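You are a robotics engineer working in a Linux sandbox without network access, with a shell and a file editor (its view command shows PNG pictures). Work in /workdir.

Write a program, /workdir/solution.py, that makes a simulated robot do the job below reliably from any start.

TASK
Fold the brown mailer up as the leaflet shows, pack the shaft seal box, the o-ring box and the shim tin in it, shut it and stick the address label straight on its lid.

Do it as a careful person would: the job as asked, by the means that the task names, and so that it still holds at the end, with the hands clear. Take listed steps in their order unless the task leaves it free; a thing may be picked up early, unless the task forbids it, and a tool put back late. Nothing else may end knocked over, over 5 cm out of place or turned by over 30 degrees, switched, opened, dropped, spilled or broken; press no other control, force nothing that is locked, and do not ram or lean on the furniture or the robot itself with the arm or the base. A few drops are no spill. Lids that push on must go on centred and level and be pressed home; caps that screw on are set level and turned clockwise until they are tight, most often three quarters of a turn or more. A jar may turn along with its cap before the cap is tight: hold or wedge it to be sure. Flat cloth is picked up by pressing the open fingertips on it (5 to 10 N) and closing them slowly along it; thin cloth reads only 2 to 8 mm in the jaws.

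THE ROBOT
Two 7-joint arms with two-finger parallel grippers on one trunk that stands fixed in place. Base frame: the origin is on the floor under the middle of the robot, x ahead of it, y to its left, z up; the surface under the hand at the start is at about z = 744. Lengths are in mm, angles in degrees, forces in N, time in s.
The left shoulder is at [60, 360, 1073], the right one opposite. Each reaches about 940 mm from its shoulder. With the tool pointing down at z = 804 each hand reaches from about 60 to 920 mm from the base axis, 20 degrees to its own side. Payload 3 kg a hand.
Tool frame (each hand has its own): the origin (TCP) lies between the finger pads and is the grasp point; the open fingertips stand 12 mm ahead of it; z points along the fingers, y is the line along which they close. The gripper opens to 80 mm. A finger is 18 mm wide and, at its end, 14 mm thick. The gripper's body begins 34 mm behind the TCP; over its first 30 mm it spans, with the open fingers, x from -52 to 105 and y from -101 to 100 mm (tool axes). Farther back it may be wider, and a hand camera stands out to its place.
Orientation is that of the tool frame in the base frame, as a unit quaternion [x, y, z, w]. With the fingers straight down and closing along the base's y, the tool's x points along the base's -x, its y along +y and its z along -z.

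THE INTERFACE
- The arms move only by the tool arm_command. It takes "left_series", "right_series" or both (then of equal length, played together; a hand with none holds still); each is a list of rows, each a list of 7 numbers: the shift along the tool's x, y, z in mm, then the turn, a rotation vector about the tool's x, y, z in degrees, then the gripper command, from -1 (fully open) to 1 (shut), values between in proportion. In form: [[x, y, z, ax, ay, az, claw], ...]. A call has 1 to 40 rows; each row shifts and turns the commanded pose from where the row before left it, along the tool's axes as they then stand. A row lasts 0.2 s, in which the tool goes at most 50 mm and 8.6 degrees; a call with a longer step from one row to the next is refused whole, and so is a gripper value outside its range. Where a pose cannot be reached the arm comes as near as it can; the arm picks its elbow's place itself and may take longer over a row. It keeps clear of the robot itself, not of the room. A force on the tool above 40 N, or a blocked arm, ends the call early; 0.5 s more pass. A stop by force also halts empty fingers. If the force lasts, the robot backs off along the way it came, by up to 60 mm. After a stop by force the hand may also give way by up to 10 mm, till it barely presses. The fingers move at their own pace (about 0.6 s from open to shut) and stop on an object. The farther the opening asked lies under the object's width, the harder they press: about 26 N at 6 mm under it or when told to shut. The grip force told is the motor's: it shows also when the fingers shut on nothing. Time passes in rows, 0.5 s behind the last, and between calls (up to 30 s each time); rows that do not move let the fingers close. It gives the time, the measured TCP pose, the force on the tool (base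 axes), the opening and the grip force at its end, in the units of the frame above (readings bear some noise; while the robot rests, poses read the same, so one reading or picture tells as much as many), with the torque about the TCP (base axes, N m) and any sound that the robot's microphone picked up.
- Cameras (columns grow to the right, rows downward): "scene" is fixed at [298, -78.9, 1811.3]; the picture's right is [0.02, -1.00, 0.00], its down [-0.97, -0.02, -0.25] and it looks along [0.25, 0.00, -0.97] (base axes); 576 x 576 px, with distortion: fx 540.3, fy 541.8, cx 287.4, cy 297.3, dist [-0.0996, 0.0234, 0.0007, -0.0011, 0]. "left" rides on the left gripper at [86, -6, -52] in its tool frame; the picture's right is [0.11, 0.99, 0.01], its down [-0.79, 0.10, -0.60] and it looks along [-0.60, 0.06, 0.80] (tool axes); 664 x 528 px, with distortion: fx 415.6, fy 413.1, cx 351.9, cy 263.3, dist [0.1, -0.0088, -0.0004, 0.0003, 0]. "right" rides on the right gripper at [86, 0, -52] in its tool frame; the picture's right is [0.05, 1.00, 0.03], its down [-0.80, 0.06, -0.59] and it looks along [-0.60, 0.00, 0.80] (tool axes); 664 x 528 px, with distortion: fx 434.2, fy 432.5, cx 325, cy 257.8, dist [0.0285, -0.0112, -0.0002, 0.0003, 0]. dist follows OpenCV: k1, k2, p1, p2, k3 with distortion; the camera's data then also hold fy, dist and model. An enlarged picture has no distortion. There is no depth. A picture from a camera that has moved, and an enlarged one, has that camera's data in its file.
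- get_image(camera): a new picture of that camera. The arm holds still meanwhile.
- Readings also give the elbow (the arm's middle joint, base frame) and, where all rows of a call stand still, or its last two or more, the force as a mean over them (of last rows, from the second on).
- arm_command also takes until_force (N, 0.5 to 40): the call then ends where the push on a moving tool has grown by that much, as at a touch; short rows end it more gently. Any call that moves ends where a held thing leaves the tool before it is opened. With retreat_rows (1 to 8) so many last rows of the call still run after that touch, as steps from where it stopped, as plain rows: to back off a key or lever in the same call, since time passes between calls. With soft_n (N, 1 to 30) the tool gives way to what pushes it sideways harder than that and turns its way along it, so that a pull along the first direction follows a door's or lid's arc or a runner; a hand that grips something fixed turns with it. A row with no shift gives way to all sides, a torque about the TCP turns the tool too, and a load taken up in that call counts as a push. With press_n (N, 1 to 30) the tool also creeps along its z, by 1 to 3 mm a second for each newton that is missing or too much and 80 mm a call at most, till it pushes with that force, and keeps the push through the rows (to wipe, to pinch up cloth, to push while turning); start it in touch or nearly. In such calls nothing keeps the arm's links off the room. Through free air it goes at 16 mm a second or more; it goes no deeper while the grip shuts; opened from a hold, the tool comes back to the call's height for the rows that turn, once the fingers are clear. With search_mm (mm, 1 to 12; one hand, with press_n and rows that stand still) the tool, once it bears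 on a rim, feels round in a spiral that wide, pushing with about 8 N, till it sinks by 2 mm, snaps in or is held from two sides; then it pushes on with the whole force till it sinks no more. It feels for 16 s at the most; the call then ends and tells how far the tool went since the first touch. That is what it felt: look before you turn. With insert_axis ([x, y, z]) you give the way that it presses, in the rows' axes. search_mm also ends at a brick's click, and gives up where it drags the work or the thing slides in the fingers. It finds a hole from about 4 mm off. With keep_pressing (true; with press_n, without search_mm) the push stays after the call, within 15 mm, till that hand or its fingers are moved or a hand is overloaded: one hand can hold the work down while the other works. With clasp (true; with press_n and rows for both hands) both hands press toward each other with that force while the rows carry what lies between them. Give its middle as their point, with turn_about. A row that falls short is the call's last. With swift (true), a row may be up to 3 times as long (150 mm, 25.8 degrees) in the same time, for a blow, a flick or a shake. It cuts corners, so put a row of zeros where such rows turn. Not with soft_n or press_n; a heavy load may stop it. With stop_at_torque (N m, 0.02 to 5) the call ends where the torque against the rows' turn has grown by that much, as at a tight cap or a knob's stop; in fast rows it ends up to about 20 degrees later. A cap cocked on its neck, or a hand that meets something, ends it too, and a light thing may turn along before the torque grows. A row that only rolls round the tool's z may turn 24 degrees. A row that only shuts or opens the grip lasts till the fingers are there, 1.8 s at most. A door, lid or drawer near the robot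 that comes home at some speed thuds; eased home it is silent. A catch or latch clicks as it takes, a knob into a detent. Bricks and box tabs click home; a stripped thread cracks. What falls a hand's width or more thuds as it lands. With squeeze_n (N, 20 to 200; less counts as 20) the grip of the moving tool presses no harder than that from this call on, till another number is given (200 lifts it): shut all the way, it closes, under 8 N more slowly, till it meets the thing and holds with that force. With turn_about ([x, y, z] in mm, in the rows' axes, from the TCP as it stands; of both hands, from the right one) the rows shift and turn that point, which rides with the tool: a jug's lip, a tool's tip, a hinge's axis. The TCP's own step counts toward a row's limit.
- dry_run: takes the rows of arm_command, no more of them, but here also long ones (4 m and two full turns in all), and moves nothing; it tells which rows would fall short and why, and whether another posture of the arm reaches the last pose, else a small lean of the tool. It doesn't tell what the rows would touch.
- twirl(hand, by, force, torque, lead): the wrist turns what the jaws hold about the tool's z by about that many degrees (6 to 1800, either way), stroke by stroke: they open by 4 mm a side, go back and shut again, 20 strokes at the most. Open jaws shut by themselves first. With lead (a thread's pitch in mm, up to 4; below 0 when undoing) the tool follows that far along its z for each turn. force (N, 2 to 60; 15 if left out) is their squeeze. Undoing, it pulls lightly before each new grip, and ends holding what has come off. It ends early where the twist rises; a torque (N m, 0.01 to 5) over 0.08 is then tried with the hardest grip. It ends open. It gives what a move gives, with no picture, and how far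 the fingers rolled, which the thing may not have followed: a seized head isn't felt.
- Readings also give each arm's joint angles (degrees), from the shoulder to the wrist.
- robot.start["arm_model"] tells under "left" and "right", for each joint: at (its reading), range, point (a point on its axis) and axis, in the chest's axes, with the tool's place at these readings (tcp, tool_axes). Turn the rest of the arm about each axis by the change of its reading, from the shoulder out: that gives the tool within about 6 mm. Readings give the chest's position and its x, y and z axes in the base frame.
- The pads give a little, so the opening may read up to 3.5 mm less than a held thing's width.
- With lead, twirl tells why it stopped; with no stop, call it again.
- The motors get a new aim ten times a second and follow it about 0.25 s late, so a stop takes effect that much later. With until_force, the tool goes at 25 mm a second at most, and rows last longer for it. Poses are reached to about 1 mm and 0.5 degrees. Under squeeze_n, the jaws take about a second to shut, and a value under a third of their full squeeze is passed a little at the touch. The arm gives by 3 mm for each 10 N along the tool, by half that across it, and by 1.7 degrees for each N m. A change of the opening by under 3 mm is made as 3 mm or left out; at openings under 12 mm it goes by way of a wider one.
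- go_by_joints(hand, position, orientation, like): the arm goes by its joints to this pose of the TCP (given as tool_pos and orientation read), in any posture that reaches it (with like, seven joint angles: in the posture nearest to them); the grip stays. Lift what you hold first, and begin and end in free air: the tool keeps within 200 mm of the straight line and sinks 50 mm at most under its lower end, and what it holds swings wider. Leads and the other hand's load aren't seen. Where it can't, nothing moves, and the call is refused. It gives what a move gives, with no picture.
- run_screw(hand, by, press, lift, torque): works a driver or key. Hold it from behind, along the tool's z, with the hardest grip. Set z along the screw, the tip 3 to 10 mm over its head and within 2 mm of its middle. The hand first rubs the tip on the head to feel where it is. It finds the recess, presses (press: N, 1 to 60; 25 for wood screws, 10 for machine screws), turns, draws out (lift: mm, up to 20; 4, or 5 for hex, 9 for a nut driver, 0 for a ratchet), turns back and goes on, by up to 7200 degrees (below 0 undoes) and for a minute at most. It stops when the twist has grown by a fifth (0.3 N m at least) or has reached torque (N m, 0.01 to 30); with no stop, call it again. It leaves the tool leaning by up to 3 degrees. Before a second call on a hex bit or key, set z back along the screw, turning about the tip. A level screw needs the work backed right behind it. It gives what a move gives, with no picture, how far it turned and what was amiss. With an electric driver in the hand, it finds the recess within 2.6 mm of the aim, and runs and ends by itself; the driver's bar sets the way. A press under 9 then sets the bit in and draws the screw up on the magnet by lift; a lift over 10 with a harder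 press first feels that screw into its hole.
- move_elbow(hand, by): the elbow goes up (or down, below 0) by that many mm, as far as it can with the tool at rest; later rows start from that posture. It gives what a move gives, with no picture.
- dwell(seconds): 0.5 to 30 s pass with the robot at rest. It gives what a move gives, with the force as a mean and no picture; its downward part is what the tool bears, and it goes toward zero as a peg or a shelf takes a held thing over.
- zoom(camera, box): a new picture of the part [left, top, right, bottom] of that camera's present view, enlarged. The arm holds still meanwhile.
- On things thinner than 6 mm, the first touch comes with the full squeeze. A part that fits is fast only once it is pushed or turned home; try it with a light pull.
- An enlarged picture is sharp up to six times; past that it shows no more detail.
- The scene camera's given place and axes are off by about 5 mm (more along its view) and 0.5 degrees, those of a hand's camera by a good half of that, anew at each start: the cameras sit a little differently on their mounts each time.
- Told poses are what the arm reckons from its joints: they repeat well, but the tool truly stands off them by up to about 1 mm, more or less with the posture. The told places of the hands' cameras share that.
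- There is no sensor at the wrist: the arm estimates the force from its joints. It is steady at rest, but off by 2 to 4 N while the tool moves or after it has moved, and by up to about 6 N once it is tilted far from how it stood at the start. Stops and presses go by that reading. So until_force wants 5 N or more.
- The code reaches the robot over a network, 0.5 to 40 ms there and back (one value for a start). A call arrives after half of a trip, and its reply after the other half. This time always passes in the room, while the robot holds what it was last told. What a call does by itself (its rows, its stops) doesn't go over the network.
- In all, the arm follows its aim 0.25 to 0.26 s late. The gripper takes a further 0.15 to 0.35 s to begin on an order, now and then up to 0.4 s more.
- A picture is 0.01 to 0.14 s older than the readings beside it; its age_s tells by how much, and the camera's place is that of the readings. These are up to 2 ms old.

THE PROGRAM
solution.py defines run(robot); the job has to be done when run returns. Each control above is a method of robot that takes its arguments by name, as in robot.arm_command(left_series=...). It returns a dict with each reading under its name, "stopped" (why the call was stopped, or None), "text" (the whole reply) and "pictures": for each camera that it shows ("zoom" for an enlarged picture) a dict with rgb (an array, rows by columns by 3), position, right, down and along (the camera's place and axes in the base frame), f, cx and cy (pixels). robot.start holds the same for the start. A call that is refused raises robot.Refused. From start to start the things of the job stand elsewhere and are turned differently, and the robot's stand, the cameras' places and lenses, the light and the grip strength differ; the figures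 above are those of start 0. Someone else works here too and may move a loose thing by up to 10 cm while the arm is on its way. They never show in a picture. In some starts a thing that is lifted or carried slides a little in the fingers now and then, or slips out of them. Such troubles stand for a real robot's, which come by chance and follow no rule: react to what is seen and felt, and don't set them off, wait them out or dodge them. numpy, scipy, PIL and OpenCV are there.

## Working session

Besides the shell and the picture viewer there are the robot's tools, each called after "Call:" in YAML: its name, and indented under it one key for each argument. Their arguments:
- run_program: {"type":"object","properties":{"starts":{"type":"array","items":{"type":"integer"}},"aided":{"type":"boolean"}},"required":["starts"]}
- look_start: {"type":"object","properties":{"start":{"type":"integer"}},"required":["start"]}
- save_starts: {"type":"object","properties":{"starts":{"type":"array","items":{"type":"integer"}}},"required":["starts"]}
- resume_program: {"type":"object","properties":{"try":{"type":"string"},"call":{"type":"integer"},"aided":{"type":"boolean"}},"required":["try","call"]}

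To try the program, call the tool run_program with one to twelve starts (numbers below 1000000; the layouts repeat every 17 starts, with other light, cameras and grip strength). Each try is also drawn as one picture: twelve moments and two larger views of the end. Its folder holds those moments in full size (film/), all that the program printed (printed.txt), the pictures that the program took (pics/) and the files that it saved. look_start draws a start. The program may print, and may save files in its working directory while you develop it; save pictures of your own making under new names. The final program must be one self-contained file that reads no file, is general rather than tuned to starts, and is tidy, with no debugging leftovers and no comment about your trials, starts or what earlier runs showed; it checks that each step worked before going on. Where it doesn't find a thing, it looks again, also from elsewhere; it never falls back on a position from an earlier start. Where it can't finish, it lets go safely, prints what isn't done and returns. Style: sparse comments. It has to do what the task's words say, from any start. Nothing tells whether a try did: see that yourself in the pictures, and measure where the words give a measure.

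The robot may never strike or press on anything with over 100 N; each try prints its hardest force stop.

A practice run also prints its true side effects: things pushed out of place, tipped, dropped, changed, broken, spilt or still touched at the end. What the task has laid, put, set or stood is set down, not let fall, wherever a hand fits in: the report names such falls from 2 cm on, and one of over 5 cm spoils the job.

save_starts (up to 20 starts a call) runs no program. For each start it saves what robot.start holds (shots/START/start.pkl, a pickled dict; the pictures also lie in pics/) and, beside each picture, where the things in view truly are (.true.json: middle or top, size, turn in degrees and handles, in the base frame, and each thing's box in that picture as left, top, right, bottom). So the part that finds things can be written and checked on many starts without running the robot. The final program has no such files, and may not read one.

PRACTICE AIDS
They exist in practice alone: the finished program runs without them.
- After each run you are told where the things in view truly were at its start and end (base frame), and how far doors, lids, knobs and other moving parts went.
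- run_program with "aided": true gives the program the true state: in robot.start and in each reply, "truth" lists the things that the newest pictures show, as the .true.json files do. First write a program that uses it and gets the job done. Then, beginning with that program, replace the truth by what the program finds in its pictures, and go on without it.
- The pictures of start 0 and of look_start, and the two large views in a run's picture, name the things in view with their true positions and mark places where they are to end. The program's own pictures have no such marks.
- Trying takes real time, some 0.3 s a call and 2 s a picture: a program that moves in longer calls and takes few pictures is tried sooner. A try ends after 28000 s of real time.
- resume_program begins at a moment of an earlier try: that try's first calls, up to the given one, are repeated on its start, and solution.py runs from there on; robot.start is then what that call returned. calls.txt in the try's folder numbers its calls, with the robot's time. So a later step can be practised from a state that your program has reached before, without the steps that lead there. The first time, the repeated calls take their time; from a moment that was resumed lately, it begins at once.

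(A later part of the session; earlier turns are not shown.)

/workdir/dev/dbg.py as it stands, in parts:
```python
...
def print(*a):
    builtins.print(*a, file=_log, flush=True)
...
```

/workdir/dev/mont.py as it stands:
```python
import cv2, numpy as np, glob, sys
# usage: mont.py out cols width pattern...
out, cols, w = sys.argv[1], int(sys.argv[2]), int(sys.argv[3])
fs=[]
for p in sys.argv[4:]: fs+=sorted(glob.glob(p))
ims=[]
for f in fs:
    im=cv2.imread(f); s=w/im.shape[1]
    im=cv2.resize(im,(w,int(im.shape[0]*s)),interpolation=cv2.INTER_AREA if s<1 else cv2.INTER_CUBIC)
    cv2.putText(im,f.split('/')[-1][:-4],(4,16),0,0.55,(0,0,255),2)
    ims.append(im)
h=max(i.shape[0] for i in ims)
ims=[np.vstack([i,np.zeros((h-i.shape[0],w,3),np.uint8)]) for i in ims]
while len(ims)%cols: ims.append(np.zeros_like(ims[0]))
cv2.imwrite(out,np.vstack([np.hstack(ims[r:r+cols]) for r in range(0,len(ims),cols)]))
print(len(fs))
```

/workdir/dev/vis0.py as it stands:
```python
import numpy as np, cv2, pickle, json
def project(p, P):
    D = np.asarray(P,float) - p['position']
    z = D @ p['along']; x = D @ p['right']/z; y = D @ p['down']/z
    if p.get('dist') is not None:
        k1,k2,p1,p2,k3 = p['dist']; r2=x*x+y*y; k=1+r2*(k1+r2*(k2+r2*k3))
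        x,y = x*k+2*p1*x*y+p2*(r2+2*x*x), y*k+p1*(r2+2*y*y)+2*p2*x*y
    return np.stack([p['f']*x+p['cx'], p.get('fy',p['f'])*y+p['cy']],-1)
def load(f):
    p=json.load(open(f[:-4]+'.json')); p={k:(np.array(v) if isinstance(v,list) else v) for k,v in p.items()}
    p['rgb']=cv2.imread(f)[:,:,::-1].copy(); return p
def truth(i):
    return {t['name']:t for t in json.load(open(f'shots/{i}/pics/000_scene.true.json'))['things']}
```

View /workdir/tmp/layouts.png

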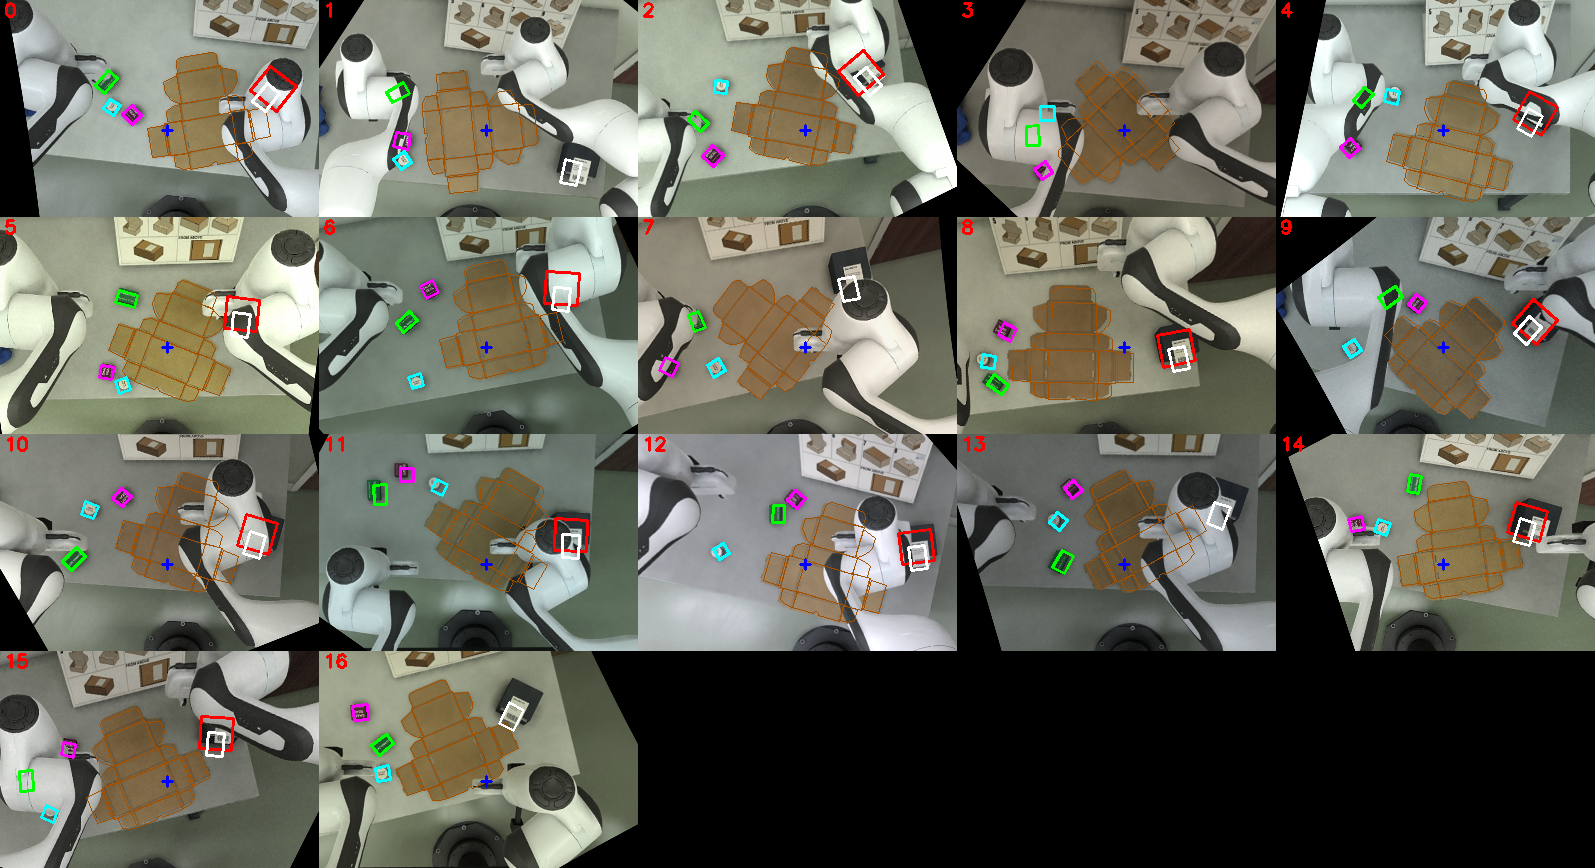

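View /workdir/start0/pics/000_scene.png

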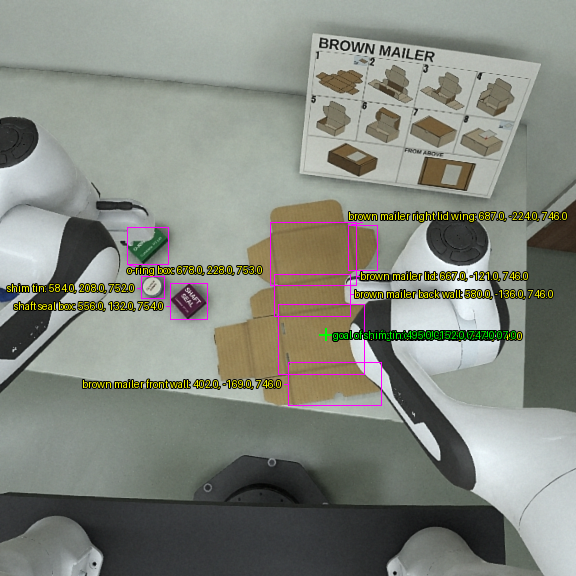

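```bash
cd /workdir && ls runs shots pics start0/pics; cat tmp/t8.py tmp/t7.py tmp/t4.py; cat start0/pics/000_scene.json; ls shots/0/pics; cat shots/0/pics/000_scene.true.json | head -c 5000
```

```text
pics:

runs:
002_start0
003_start14
004_start14
005_start14
006_start14
007_start14
008_start14
009_start14
010_start14
011_start14
012_start14
013_start14
014_start14
015_start14
016_start14
017_start14
018_start13
018_start5
018_start8
019_start14
020_start14
021_start14
022_start14
023_start14
024_start14
025_start14
026_start14
027_start14
028_start14
029_start14
030_start14
031_start14
032_start14
033_start14
034_start14
035_start14
036_start14
037_start14
038_start14
039_start14
040_start14
041_start14
042_start14
043_start14
044_start14
045_start14
046_start14
047_start14
048_start14
049_start14
050_start14
051_start14
052_start14
053_start14
054_start14
055_start14
056_start14
057_start14
058_start14
059_start14
060_start14
061_start14
062_start14
063_start14
064_start14
066_start0
066_start1
066_start2
066_start3
066_start4
066_start5
066_start6
066_start7
066_start8

shots:
0
1
10
11
12
13
14
15
16
17
18
19
2
20
3
31
34
35
4
48
5
6
7
8
9

start0/pics:
000_left.json
000_left.png
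000_right.json
000_right.png
000_scene.json
000_scene.png
import sys,glob; sys.path.insert(0,'dev')
from vis0 import *
rows=[]
for n in ('shim tin','shaft seal box','o-ring box'):
    ims=[]
    for i in (0,2,3,5,7,8):
        o=pickle.load(open(f'runs/066_start{i}/out.pkl','rb')); c=np.array(o['truth'][n]['centre'])
        cand=[]
        for k,(tag,p,_) in enumerate(o['pics']):
            uv=project(p,c); h,w=p['rgb'].shape[:2]; r=50*p['f']/((c-p['position'])@p['along'])
            if r<uv[0]<w-r and r<uv[1]<h-r-(100 if w>h else 0): cand.append((tag!='scene',r,k,uv))
        for f in (0,1):
            cc=[x for x in cand if x[0]==f]
            if not cc: ims.append(np.zeros((125,125,3),np.uint8)); continue
            _,r,k,uv=max(cc,key=lambda x:x[1])
            ims.append(cv2.resize(cv2.getRectSubPix(o['pics'][k][1]['rgb'],(int(2*r),int(2*r)),tuple(uv))[...,::-1],(125,125),interpolation=cv2.INTER_CUBIC))
    rows.append(np.hstack(ims))
cv2.imwrite('tmp/a.png',np.vstack(rows))
import sys,glob; sys.path.insert(0,'dev')
from vis0 import *; from lib0 import *
np.set_printoptions(precision=2)
for i in (0,2,3,4,5,6,7,8):
    o=pickle.load(open(f'runs/066_start{i}/out.pkl','rb')); T=o['truth']; m=T['brown mailer']; M=pose(m['centre'],rot([0,0,1],m['yaw'])); out=str(i)
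    def col(p,P):
        uv=np.round(project(p,P)).astype(int); h,w=p['rgb'].shape[:2]; uv=uv[(uv>=0).all(1)&(uv[:,0]<w)&(uv[:,1]<h-(130 if w>h else 0))]
        c=np.median(p['rgb'][uv[:,1],uv[:,0]],0)+6; return '%3d %+.2f %+.2f'%(c[1],np.log(c[0]/c[2]),np.log(c[0]/c[1]))
    g=np.array([(x,y,1.5,1) for x in range(-70,71,10) for y in range(-100,250,10)])@M.T
    t=np.array([(s*x,y,0,1) for s in(1,-1) for x in (160,170,180) for y in list(range(80,230,10))+[-80,-90]])@M.T
    for k in (0,1,4,5,8):
        p=o['pics'][k][1]; out+=' | %s / %s'%(col(p,t[:,:3]),col(p,g[:,:3]))
    print(out)
    p=o['pics'][0][1]
    print('     ',' | '.join(col(p,np.array([(x,y,T[n]['size'][2]/2) for x in range(-r,r,3) for y in range(-r,r,3)])+T[n]['centre']) for n,r in (('shaft seal box',16),('o-ring box',16),('shim tin',14),('address label',22),('label feeder',45)) if n in T))
print({k:v for k,v in o['pics'][1][1].items() if k!='rgb'}); print({k:v for k,v in o['pics'][4][1].items() if k!='rgb'})
import sys; sys.path.insert(0,'dev')
from vis0 import *; from lib0 import *
L=pose([618,-300,819.3],rot([0,0,1],-106)); s=3; ims=[]
for n in (313,315):
    p=load(f'runs/060_start14/pics/{n}_right.png')
    X,Y=np.meshgrid(np.arange(-75,75,1/s),np.arange(110,-60,-1/s))
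    uv=project(p,(np.stack([X,Y,0*X,0*X+1],-1)@L.T)[...,:3]).astype(np.float32)
    im=cv2.remap(p['rgb'],uv[...,0],uv[...,1],cv2.INTER_CUBIC)[...,::-1].copy()
    for a in range(-70,71,10):
        for b in range(-50,101,10): cv2.circle(im,(int((a+75)*s),int((110-b)*s)),3 if a==0 and b==0 else 1,(0,0,255),-1)
    ims.append(im)
p=load('runs/060_start14/pics/320_right.png')
H=cv2.getPerspectiveTransform(np.float32([[199,251],[43,220],[73,133],[222,165]]),np.float32([[20,100],[398,100],[398,342],[20,342]]))
ims.append(cv2.warpPerspective(p['rgb'][...,::-1],H,(420,510)))
cv2.imwrite('tmp/a.png',np.hstack(ims))
{"position": [298.0, -78.9, 1811.3], "right": [0.019, -0.9998, 0.0], "down": [-0.9687, -0.0184, -0.2474], "along": [0.2473, 0.0047, -0.9689], "f": 540.3, "cx": 287.4, "cy": 297.3, "fy": 541.8, "dist": [-0.0996, 0.0234, 0.0007, -0.0011, 0], "model": "radial", "age_s": 0.114}000_left.json
000_left.png
000_left.true.json
000_right.json
000_right.png
000_right.true.json
000_scene.json
000_scene.png
000_scene.true.json
{"time_s": 0.0, "things": [{"name": "brown mailer", "centre": [491.0, -153.0, 746.0], "size": [186.0, 118.0, 3.0], "yaw": -80.0, "tilt": 0, "foot_top_z": [744.0, 747.0], "box": [278, 304, 364, 374]}, {"name": "shaft seal box", "centre": [556.0, 132.0, 754.0], "size": [51.0, 51.0, 19.0], "yaw": -136.0, "tilt": 0, "foot_top_z": [744.0, 763.0], "box": [170, 283, 207, 319]}, {"name": "brown mailer inside", "top": [495.0, -152.0, 747.0], "size": [142.0, 91.0], "yaw": -80.0}, {"name": "o-ring box", "centre": [678.0, 228.0, 753.0], "size": [73.0, 47.0, 18.0], "yaw": -42.0, "tilt": 0, "foot_top_z": [744.0, 762.0], "box": [127, 227, 168, 264]}, {"name": "shim tin", "centre": [584.0, 208.0, 752.0], "size": [44.0, 44.0, 16.0], "yaw": -35.0, "tilt": 0, "foot_top_z": [744.0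, 761.0], "box": [141, 276, 164, 298]}, {"name": "address label", "centre": [621.0, -365.0, 819.0], "size": [60.0, 85.0, 0.0], "yaw": -129.0, "tilt": 0, "foot_top_z": [819.0, 820.0]}, {"name": "brown mailer right outer wall", "centre": [513.0, -276.0, 746.0], "moves": "turns", "axis": [-0.98, -0.18, 0.0], "pivot": [507.0, -244.0, 746.0], "now": -0.0, "shut_open": [90.0, 0.0]}, {"name": "brown mailer right wall top", "centre": [519.0, -310.0, 746.0], "moves": "turns", "axis": [-0.98, -0.18, 0.0], "pivot": [519.0, -306.0, 746.0], "now": 0.0, "shut_open": [90.0, 0.0]}, {"name": "brown mailer right inner wall", "centre": [525.0, -344.0, 746.0], "handles": [[529.0, -367.0, 746.0]], "moves": "turns", "axis": [-0.98, -0.18, 0.0], "pivot": [520.0, -313.0, 746.0], "now": 0.0, "shut_open": [90.0, 0.0]}, {"name": "brown mailer right front ear", "centre": [424.0, -283.0, 746.0], "handles": [[431.0, -303.0, 746.0]], "moves": "turns", "axis": [-0.98, -0.18, 0.0], "pivot": [417.0, -257.0, 746.0], "now": -0.0, "shut_open": [90.0, 0.0]}, {"name": "brown mailer right back ear", "centre": [599.0, -251.0, 746.0], "handles": [[599.0, -272.0, 746.0]], "moves": "turns", "axis": [-0.98, -0.18, 0.0], "pivot": [596.0, -225.0, 746.0], "now": 0.0, "shut_open": [90.0, 0.0]}, {"name": "brown mailer front wall", "centre": [402.0, -169.0, 746.0], "moves": "turns", "axis": [-0.18, 0.98, 0.0], "pivot": [433.0, -163.0, 746.0], "now": 0.0, "shut_open": [90.0, 0.0], "box": [288, 362, 381, 405]}, {"name": "brown mailer back wall", "centre": [580.0, -136.0, 746.0], "moves": "turns", "axis": [0.18, -0.98, 0.0], "pivot": [549.0, -142.0, 746.0], "now": -0.0, "shut_open": [90.0, 0.0], "box": [274, 274, 350, 316]}, {"name": "label feeder", "centre": [653.0, -391.0, 782.0], "size": [120.0, 118.0, 75.0], "yaw": -129.0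, "tilt": 0, "foot_top_z": [744.0, 819.0]}, {"name": "brown mailer right lid wing", "centre": [687.0, -224.0, 746.0], "handles": [[703.0, -244.0, 746.0]], "moves": "turns", "axis": [-0.98, -0.18, 0.0], "pivot": [680.0, -201.0, 746.0], "now": 0.0, "shut_open": [90.0, 0.0], "box": [348, 225, 377, 270]}, {"name": "brown mailer lid", "centre": [667.0, -121.0, 746.0], "moves": "turns", "axis": [0.18, -0.98, 0.0], "pivot": [611.0, -131.0, 746.0], "now": -0.0, "shut_open": [90.0, 0.0], "box": [270, 222, 356, 285]}]}
```

```bash
cd /workdir && ls runs/002_start0/pics runs/066_start0 runs/066_start0/pics | head -80; cat dev/vis0.py; python3 -c "import cv2,scipy,numpy;print(cv2.__version__,scipy.__version__,numpy.__version__)"; python3 --version
```

```text
runs/002_start0/pics:
000_left.json
000_left.png
000_right.json
000_right.png
000_scene.json
000_scene.png
001_zoom.json
001_zoom.png
002_zoom.json
002_zoom.png
003_zoom.json
003_zoom.png
004_zoom.json
004_zoom.png
005_zoom.json
005_zoom.png
006_zoom.json
006_zoom.png
007_zoom.json
007_zoom.png

runs/066_start0:
calls.txt
film
film.png
log.txt
out.pkl
pics
printed.txt
solution.py

runs/066_start0/pics:
000_left.json
000_left.png
000_right.json
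000_right.png
000_scene.json
000_scene.png
002_scene.json
002_scene.png
003_zoom.json
003_zoom.png
004_zoom.json
004_zoom.png
005_zoom.json
005_zoom.png
009_left.json
009_left.png
011_left.json
011_left.png
014_left.json
014_left.png
016_left.json
016_left.png
027_right.json
027_right.png
029_right.json
029_right.png
032_right.json
032_right.png
034_right.json
034_right.png
import numpy as np, cv2, pickle, json
def project(p, P):
    D = np.asarray(P,float) - p['position']
    z = D @ p['along']; x = D @ p['right']/z; y = D @ p['down']/z
    if p.get('dist') is not None:
        k1,k2,p1,p2,k3 = p['dist']; r2=x*x+y*y; k=1+r2*(k1+r2*(k2+r2*k3))
        x,y = x*k+2*p1*x*y+p2*(r2+2*x*x), y*k+p1*(r2+2*y*y)+2*p2*x*y
    return np.stack([p['f']*x+p['cx'], p.get('fy',p['f'])*y+p['cy']],-1)
def load(f):
    p=json.load(open(f[:-4]+'.json')); p={k:(np.array(v) if isinstance(v,list) else v) for k,v in p.items()}
    p['rgb']=cv2.imread(f)[:,:,::-1].copy(); return p
def truth(i):
    return {t['name']:t for t in json.load(open(f'shots/{i}/pics/000_scene.true.json'))['things']}
4.12.0 1.16.1 2.3.5
Python 3.13.15
```

```bash
cd /workdir && python3 dev/mont.py tmp/m.png 3 500 'runs/002_start0/pics/00[1-6]_zoom.png'; python3 dev/mont.py tmp/a.png 4 380 'runs/066_start3/pics/00[2-9]*.png' 'runs/066_start3/pics/0[1-9]*.png'
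```

```text
6
12
```

View /workdir/tmp/m.png

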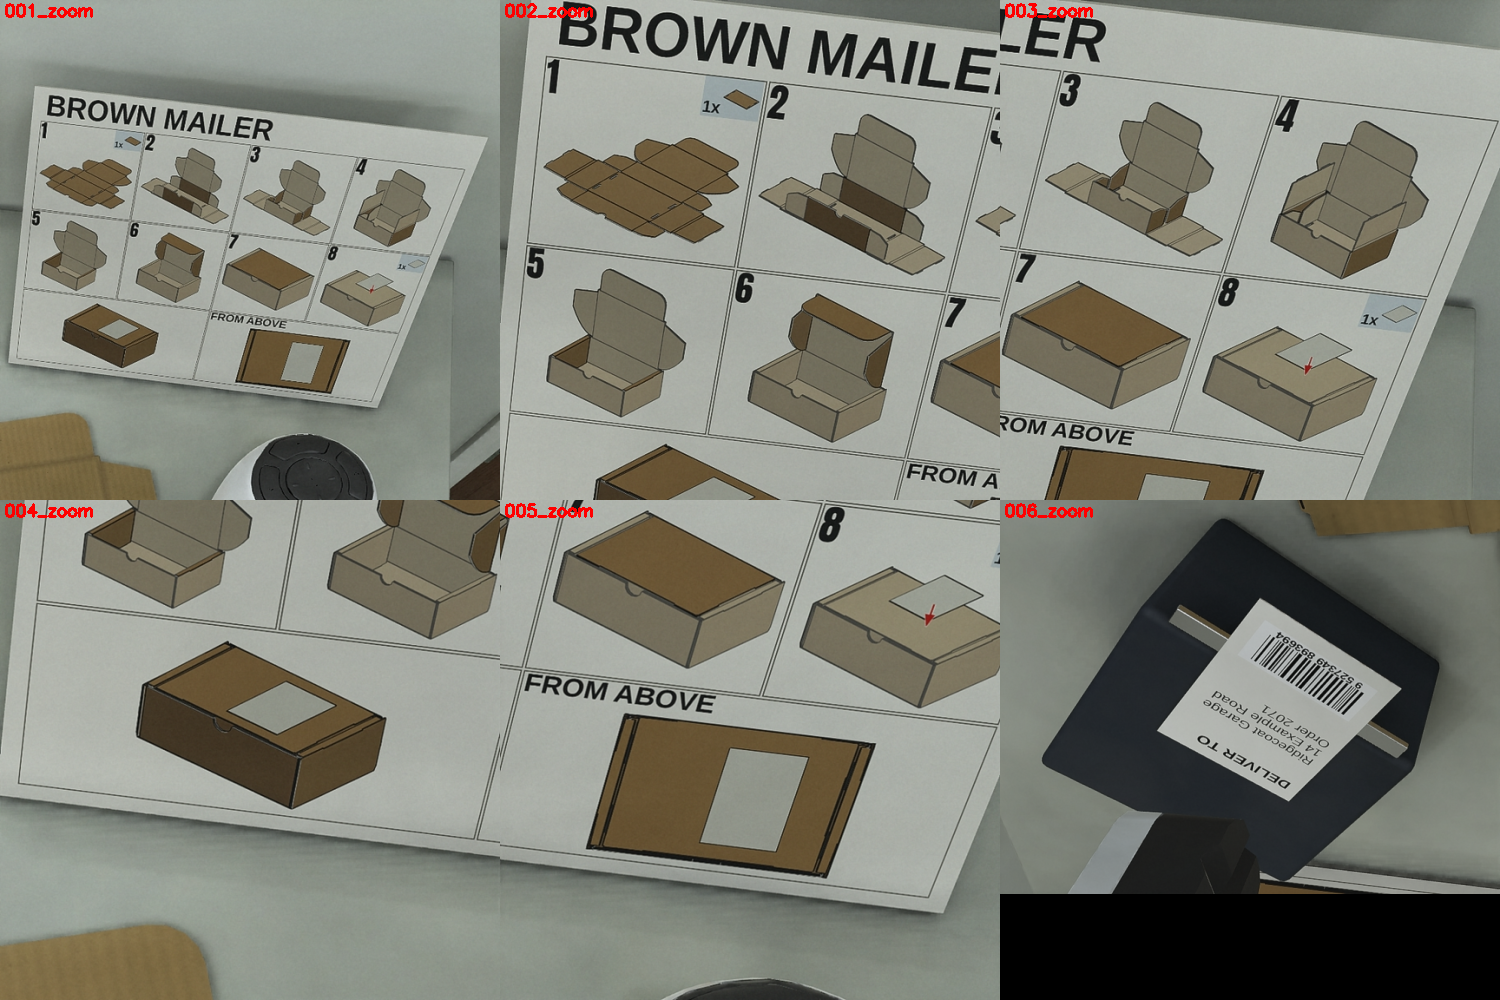

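View /workdir/tmp/a.png

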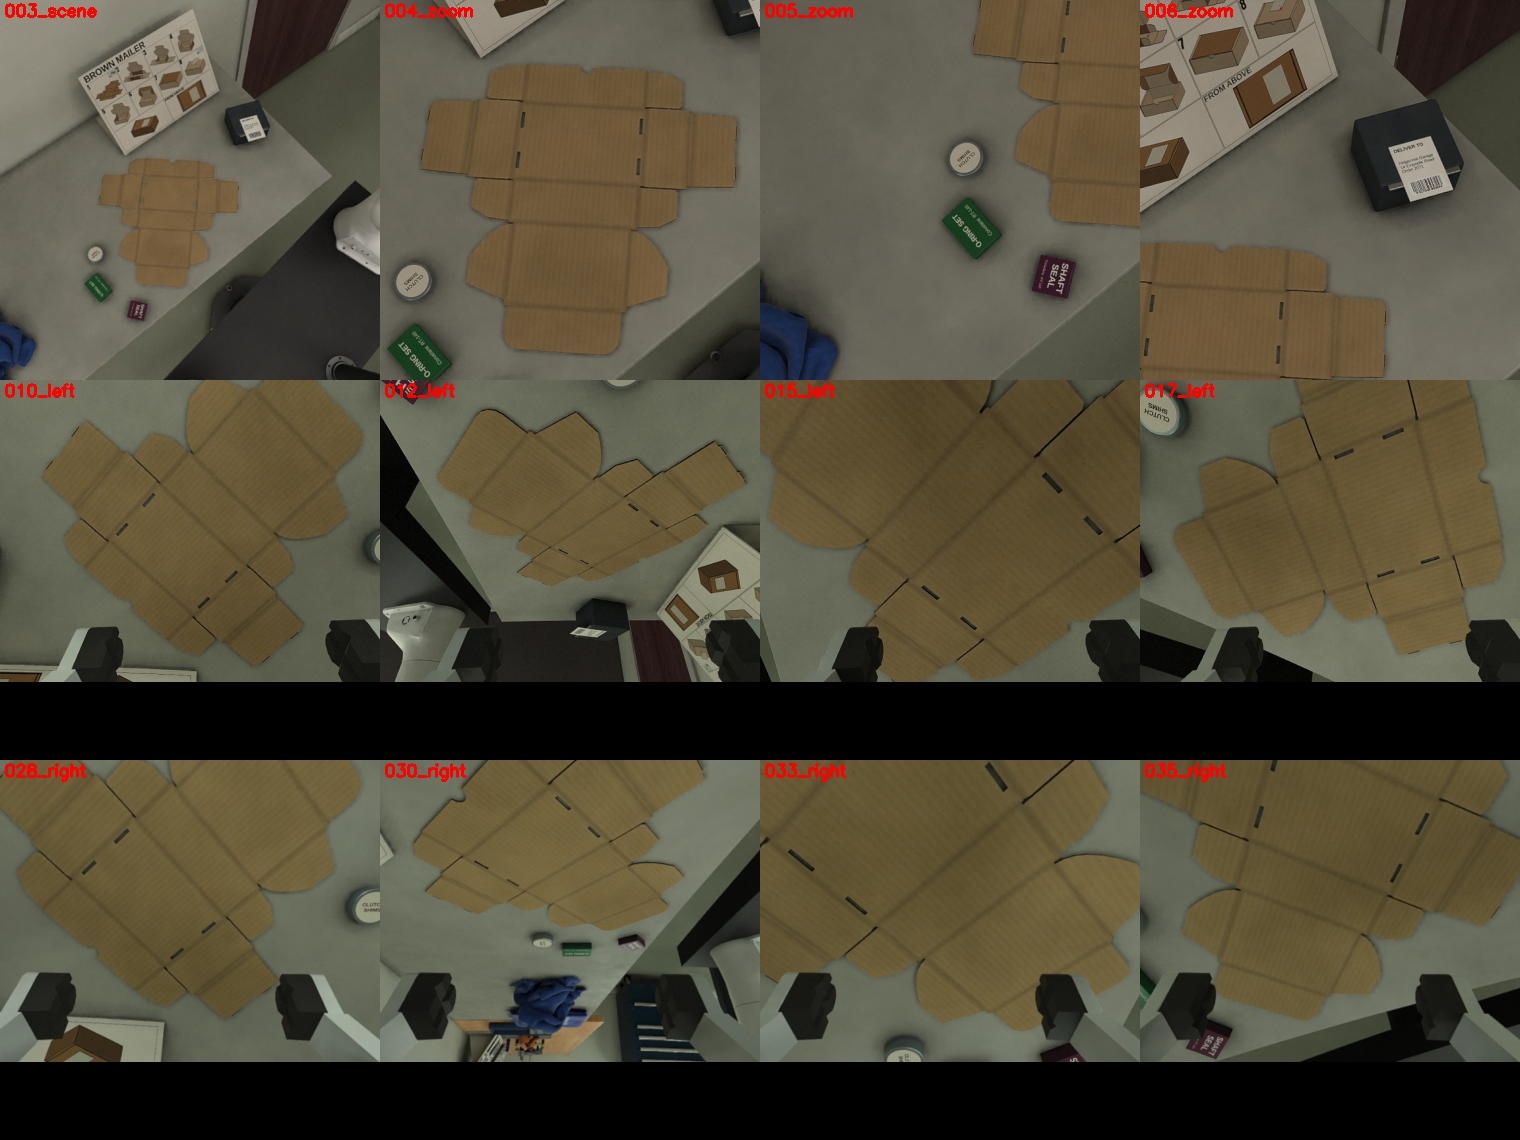

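```bash
cd /workdir && python3 - <<'E'
import pickle,numpy as np
o=pickle.load(open('runs/066_start3/out.pkl','rb'))
for k in (0,1,4): print({a:(b if a!='rgb' else b.shape) for a,b in o['pics'][k][1].items()})
print(o['start'].keys()); print(o['pics'][4][2]['text'][:600]); print(o['touchleft'],o['touchright'],[(k,v.get('centre')) for k,v in o['truth'].items() if 'mailer ' not in k])
E
cat runs/066_start3/printed.txt | head; head -5 runs/066_start3/calls.txt; for n in 031 040 044 049 053 054 059; do echo == $n; cut -c1-230 runs/${n}_start14/log.txt | tail -2; done
```

```text
{'position': array([ 205.3,  195.9, 1812.9]), 'right': array([-0.6897, -0.7241,  0.    ]), 'down': array([-0.6777,  0.6456, -0.352 ]), 'along': array([ 0.2548, -0.2428, -0.936 ]), 'f': 526.7, 'cx': 296.3, 'cy': 286.0, 'fy': 527.1, 'dist': array([-0.0453,  0.0269,  0.001 ,  0.0007,  0.    ]), 'model': 'radial', 'age_s': 0.025, 'rgb': (576, 576, 3)}
{'position': array([ 205.3,  195.9, 1812.9]), 'right': array([-0.6897, -0.7241,  0.    ]), 'down': array([-0.6777,  0.6456, -0.352 ]), 'along': array([ 0.2548, -0.2428, -0.936 ]), 'f': 1185.7, 'cx': 393.5, 'cy': 201.8, 'age_s': 0.032, 'rgb': (576, 576, 3)}
{'position': array([ 448.9,   31.2, 1120.7]), 'right': array([ 0.0743,  0.9958, -0.0537]), 'down': array([ 0.9772, -0.0619,  0.2032]), 'along': array([ 0.1989, -0.0675, -0.9777]), 'f': 434.4, 'cx': 322.4, 'cy': 265.8, 'fy': 434.8, 'dist': array([ 0.0742, -0.0233,  0.0015,  0.0004,  0.    ]), 'model': 'radial', 'age_s': 0.031, 'rgb': (528, 664, 3)}
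dict_keys(['stopped', 'text', 'time', 'left_tool_pos', 'left_orientation', 'left_ft_force', 'left_wrist_torque', 'left_grip_width', 'left_gripper_force', 'left_joint angles', 'left_elbow', 'right_tool_pos', 'right_orientation', 'right_ft_force', 'right_wrist_torque', 'right_grip_width', 'right_gripper_force', 'right_joint angles', 'right_elbow', 'chest position', 'chest axes', 'truth', 'pictures', 'arm_model'])
taken
751.8002160615775 750.9004801344377 [('brown mailer', [557.0, -10.0, 749.0]), ('shaft seal box', [350.0, 300.0, 757.0]), ('o-ring box', [479.0, 342.0, 757.0]), ('shim tin', [562.0, 287.0, 757.0]), ('address label', [513.0, -346.0, 823.0]), ('label feeder', [549.0, -364.0, 785.0])]
1 5.1 s arm_command
2 5.2 s get_image
3 5.2 s zoom
4 5.2 s zoom
5 5.3 s zoom
== 031
back t72 M[523 -8 746] y-84 t0 | l[-229.8 0.3 149.2] f[0 -1 2] g80 r[55.8 -68.7 35.8] f[0 -1 4] g3 | F=76 B=8
done t74 M[524 -7 754] y-84 t8 | l[-229.8 0.6 148.9] f[-1 -1 0] g80 r[55.7 -85.2 104.2] f[-1 0 0] g40 | F=75
== 040
wait t152 M[522 -8 746] y-84 t0 | l[504. 180.6 848.4] f[0 1 0] g80 r[449.6 -299.3 1050.7] f[0 1 1] g0 | F=74 B=89 lid=9 tuck=1 eLB=-12 wR=1
wait t161 M[522 -8 746] y-84 t0 | l[504. 180.6 848.4] f[0 1 0] g80 r[449.6 -299.3 1050.7] f[0 1 1] g0 | F=74 B=89 lid=9 tuck=1 eLB=-12 wR=1
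== 044
{'name': 'brown mailer right wall top', 'centre': [487.0, -21.0, 809.0], 'moves': 'turns', 'axis': [-1.0, 0.01, 0.0], 'pivot': [487.0, -25.0, 809.0], 'now': 80.1, 'shut_open': [90.0, 0.0]}
{'name': 'brown mailer right inner wall', 'centre': [487.0, -18.0, 779.0], 'handles': [[487.0, -17.0, 756.0]], 'moves': 'turns', 'axis': [-1.0, 0.01, 0.0], 'pivot': [487.0, -18.0, 810.0], 'now': 99.2, 'shut_open': [90.0, 0.0]}
== 049
open t351 M[501 -59 746] y-90 t0 | l[-91.2 -10.4 120.2] f[0 -1 -1] g40 r[54.4 -58.4 36.6] f[-1 -5 12] g3 | F=90 Lo=89 Lt=73 Li=100 Ro=90 Rt=80 Ri=99 eLF=90 eRF=90
   q [ 38  14  -1 137 -31  19  65] [-16  26  43 150  18   3 -84]
== 053
held t489 M[501 -60 746] y-90 t0 | l[-89.7 -33.2 39.1] f[-1 -2 -2] g10 r[57.6 119.8 88.3] f[0 -1 -1] g0 | F=90 B=89 lid=-72 tuck=78 Lo=90 Lt=91 Li=89 eLF=90 eLB=90 wR=1
off t492 M[501 -60 746] y-90 t0 | l[-89.7 -33.3 39.3] f[0 -2 -1] g10 r[163.9 107.6 172.5] f[0 -2 -2] g0 | F=90 B=89 Lo=90 Lt=91 Li=89 eLF=90 eLB=90 wL=87 wR=1
== 054
a-20 t505 M[500 50 746] y-90 t0 | l[-89.4 -33.1 38.9] f[-2 -3 -2] g10 r[40.5 63.3 166.1] f[0 0 -1] g80 | B=91 lid=-24 tuck=78 Lo=90 Lt=91 Rt=80 Ri=99 eRB=90 wL=87 wR=91
a6 t507 M[500 50 746] y-90 t0 | l[-89.5 -33.1 38.9] f[0 -2 -1] g10 r[40. 14.6 164.6] f[-2 1 0] g80 | B=91 lid=2 tuck=78 Lo=90 Lt=91 Ro=90 Rt=80 Ri=99 wL=87 wR=91
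== 059
off t546 M[499 48 746] y-91 t0 | l[-220.2 -89.9 130. ] f[-2 0 -3] g30 r[25.7 -48.3 99.7] f[-1 -1 -3] g53 | F=89 B=91 lid=92 tuck=88 Lt=90 Ro=90 Rt=80 Ri=99 eRB=90 wR=91
off t554 M[499 48 746] y-91 t0 | l[-220.2 -90. 130.1] f[-2 0 -2] g30 r[25.3 -48.9 200.1] f[-2 0 1] g53 | F=89 lid=92 tuck=88 Lo=90 Lt=90 Li=89 Rt=80 Ri=99 eLF=90 wR=91 B~91
```

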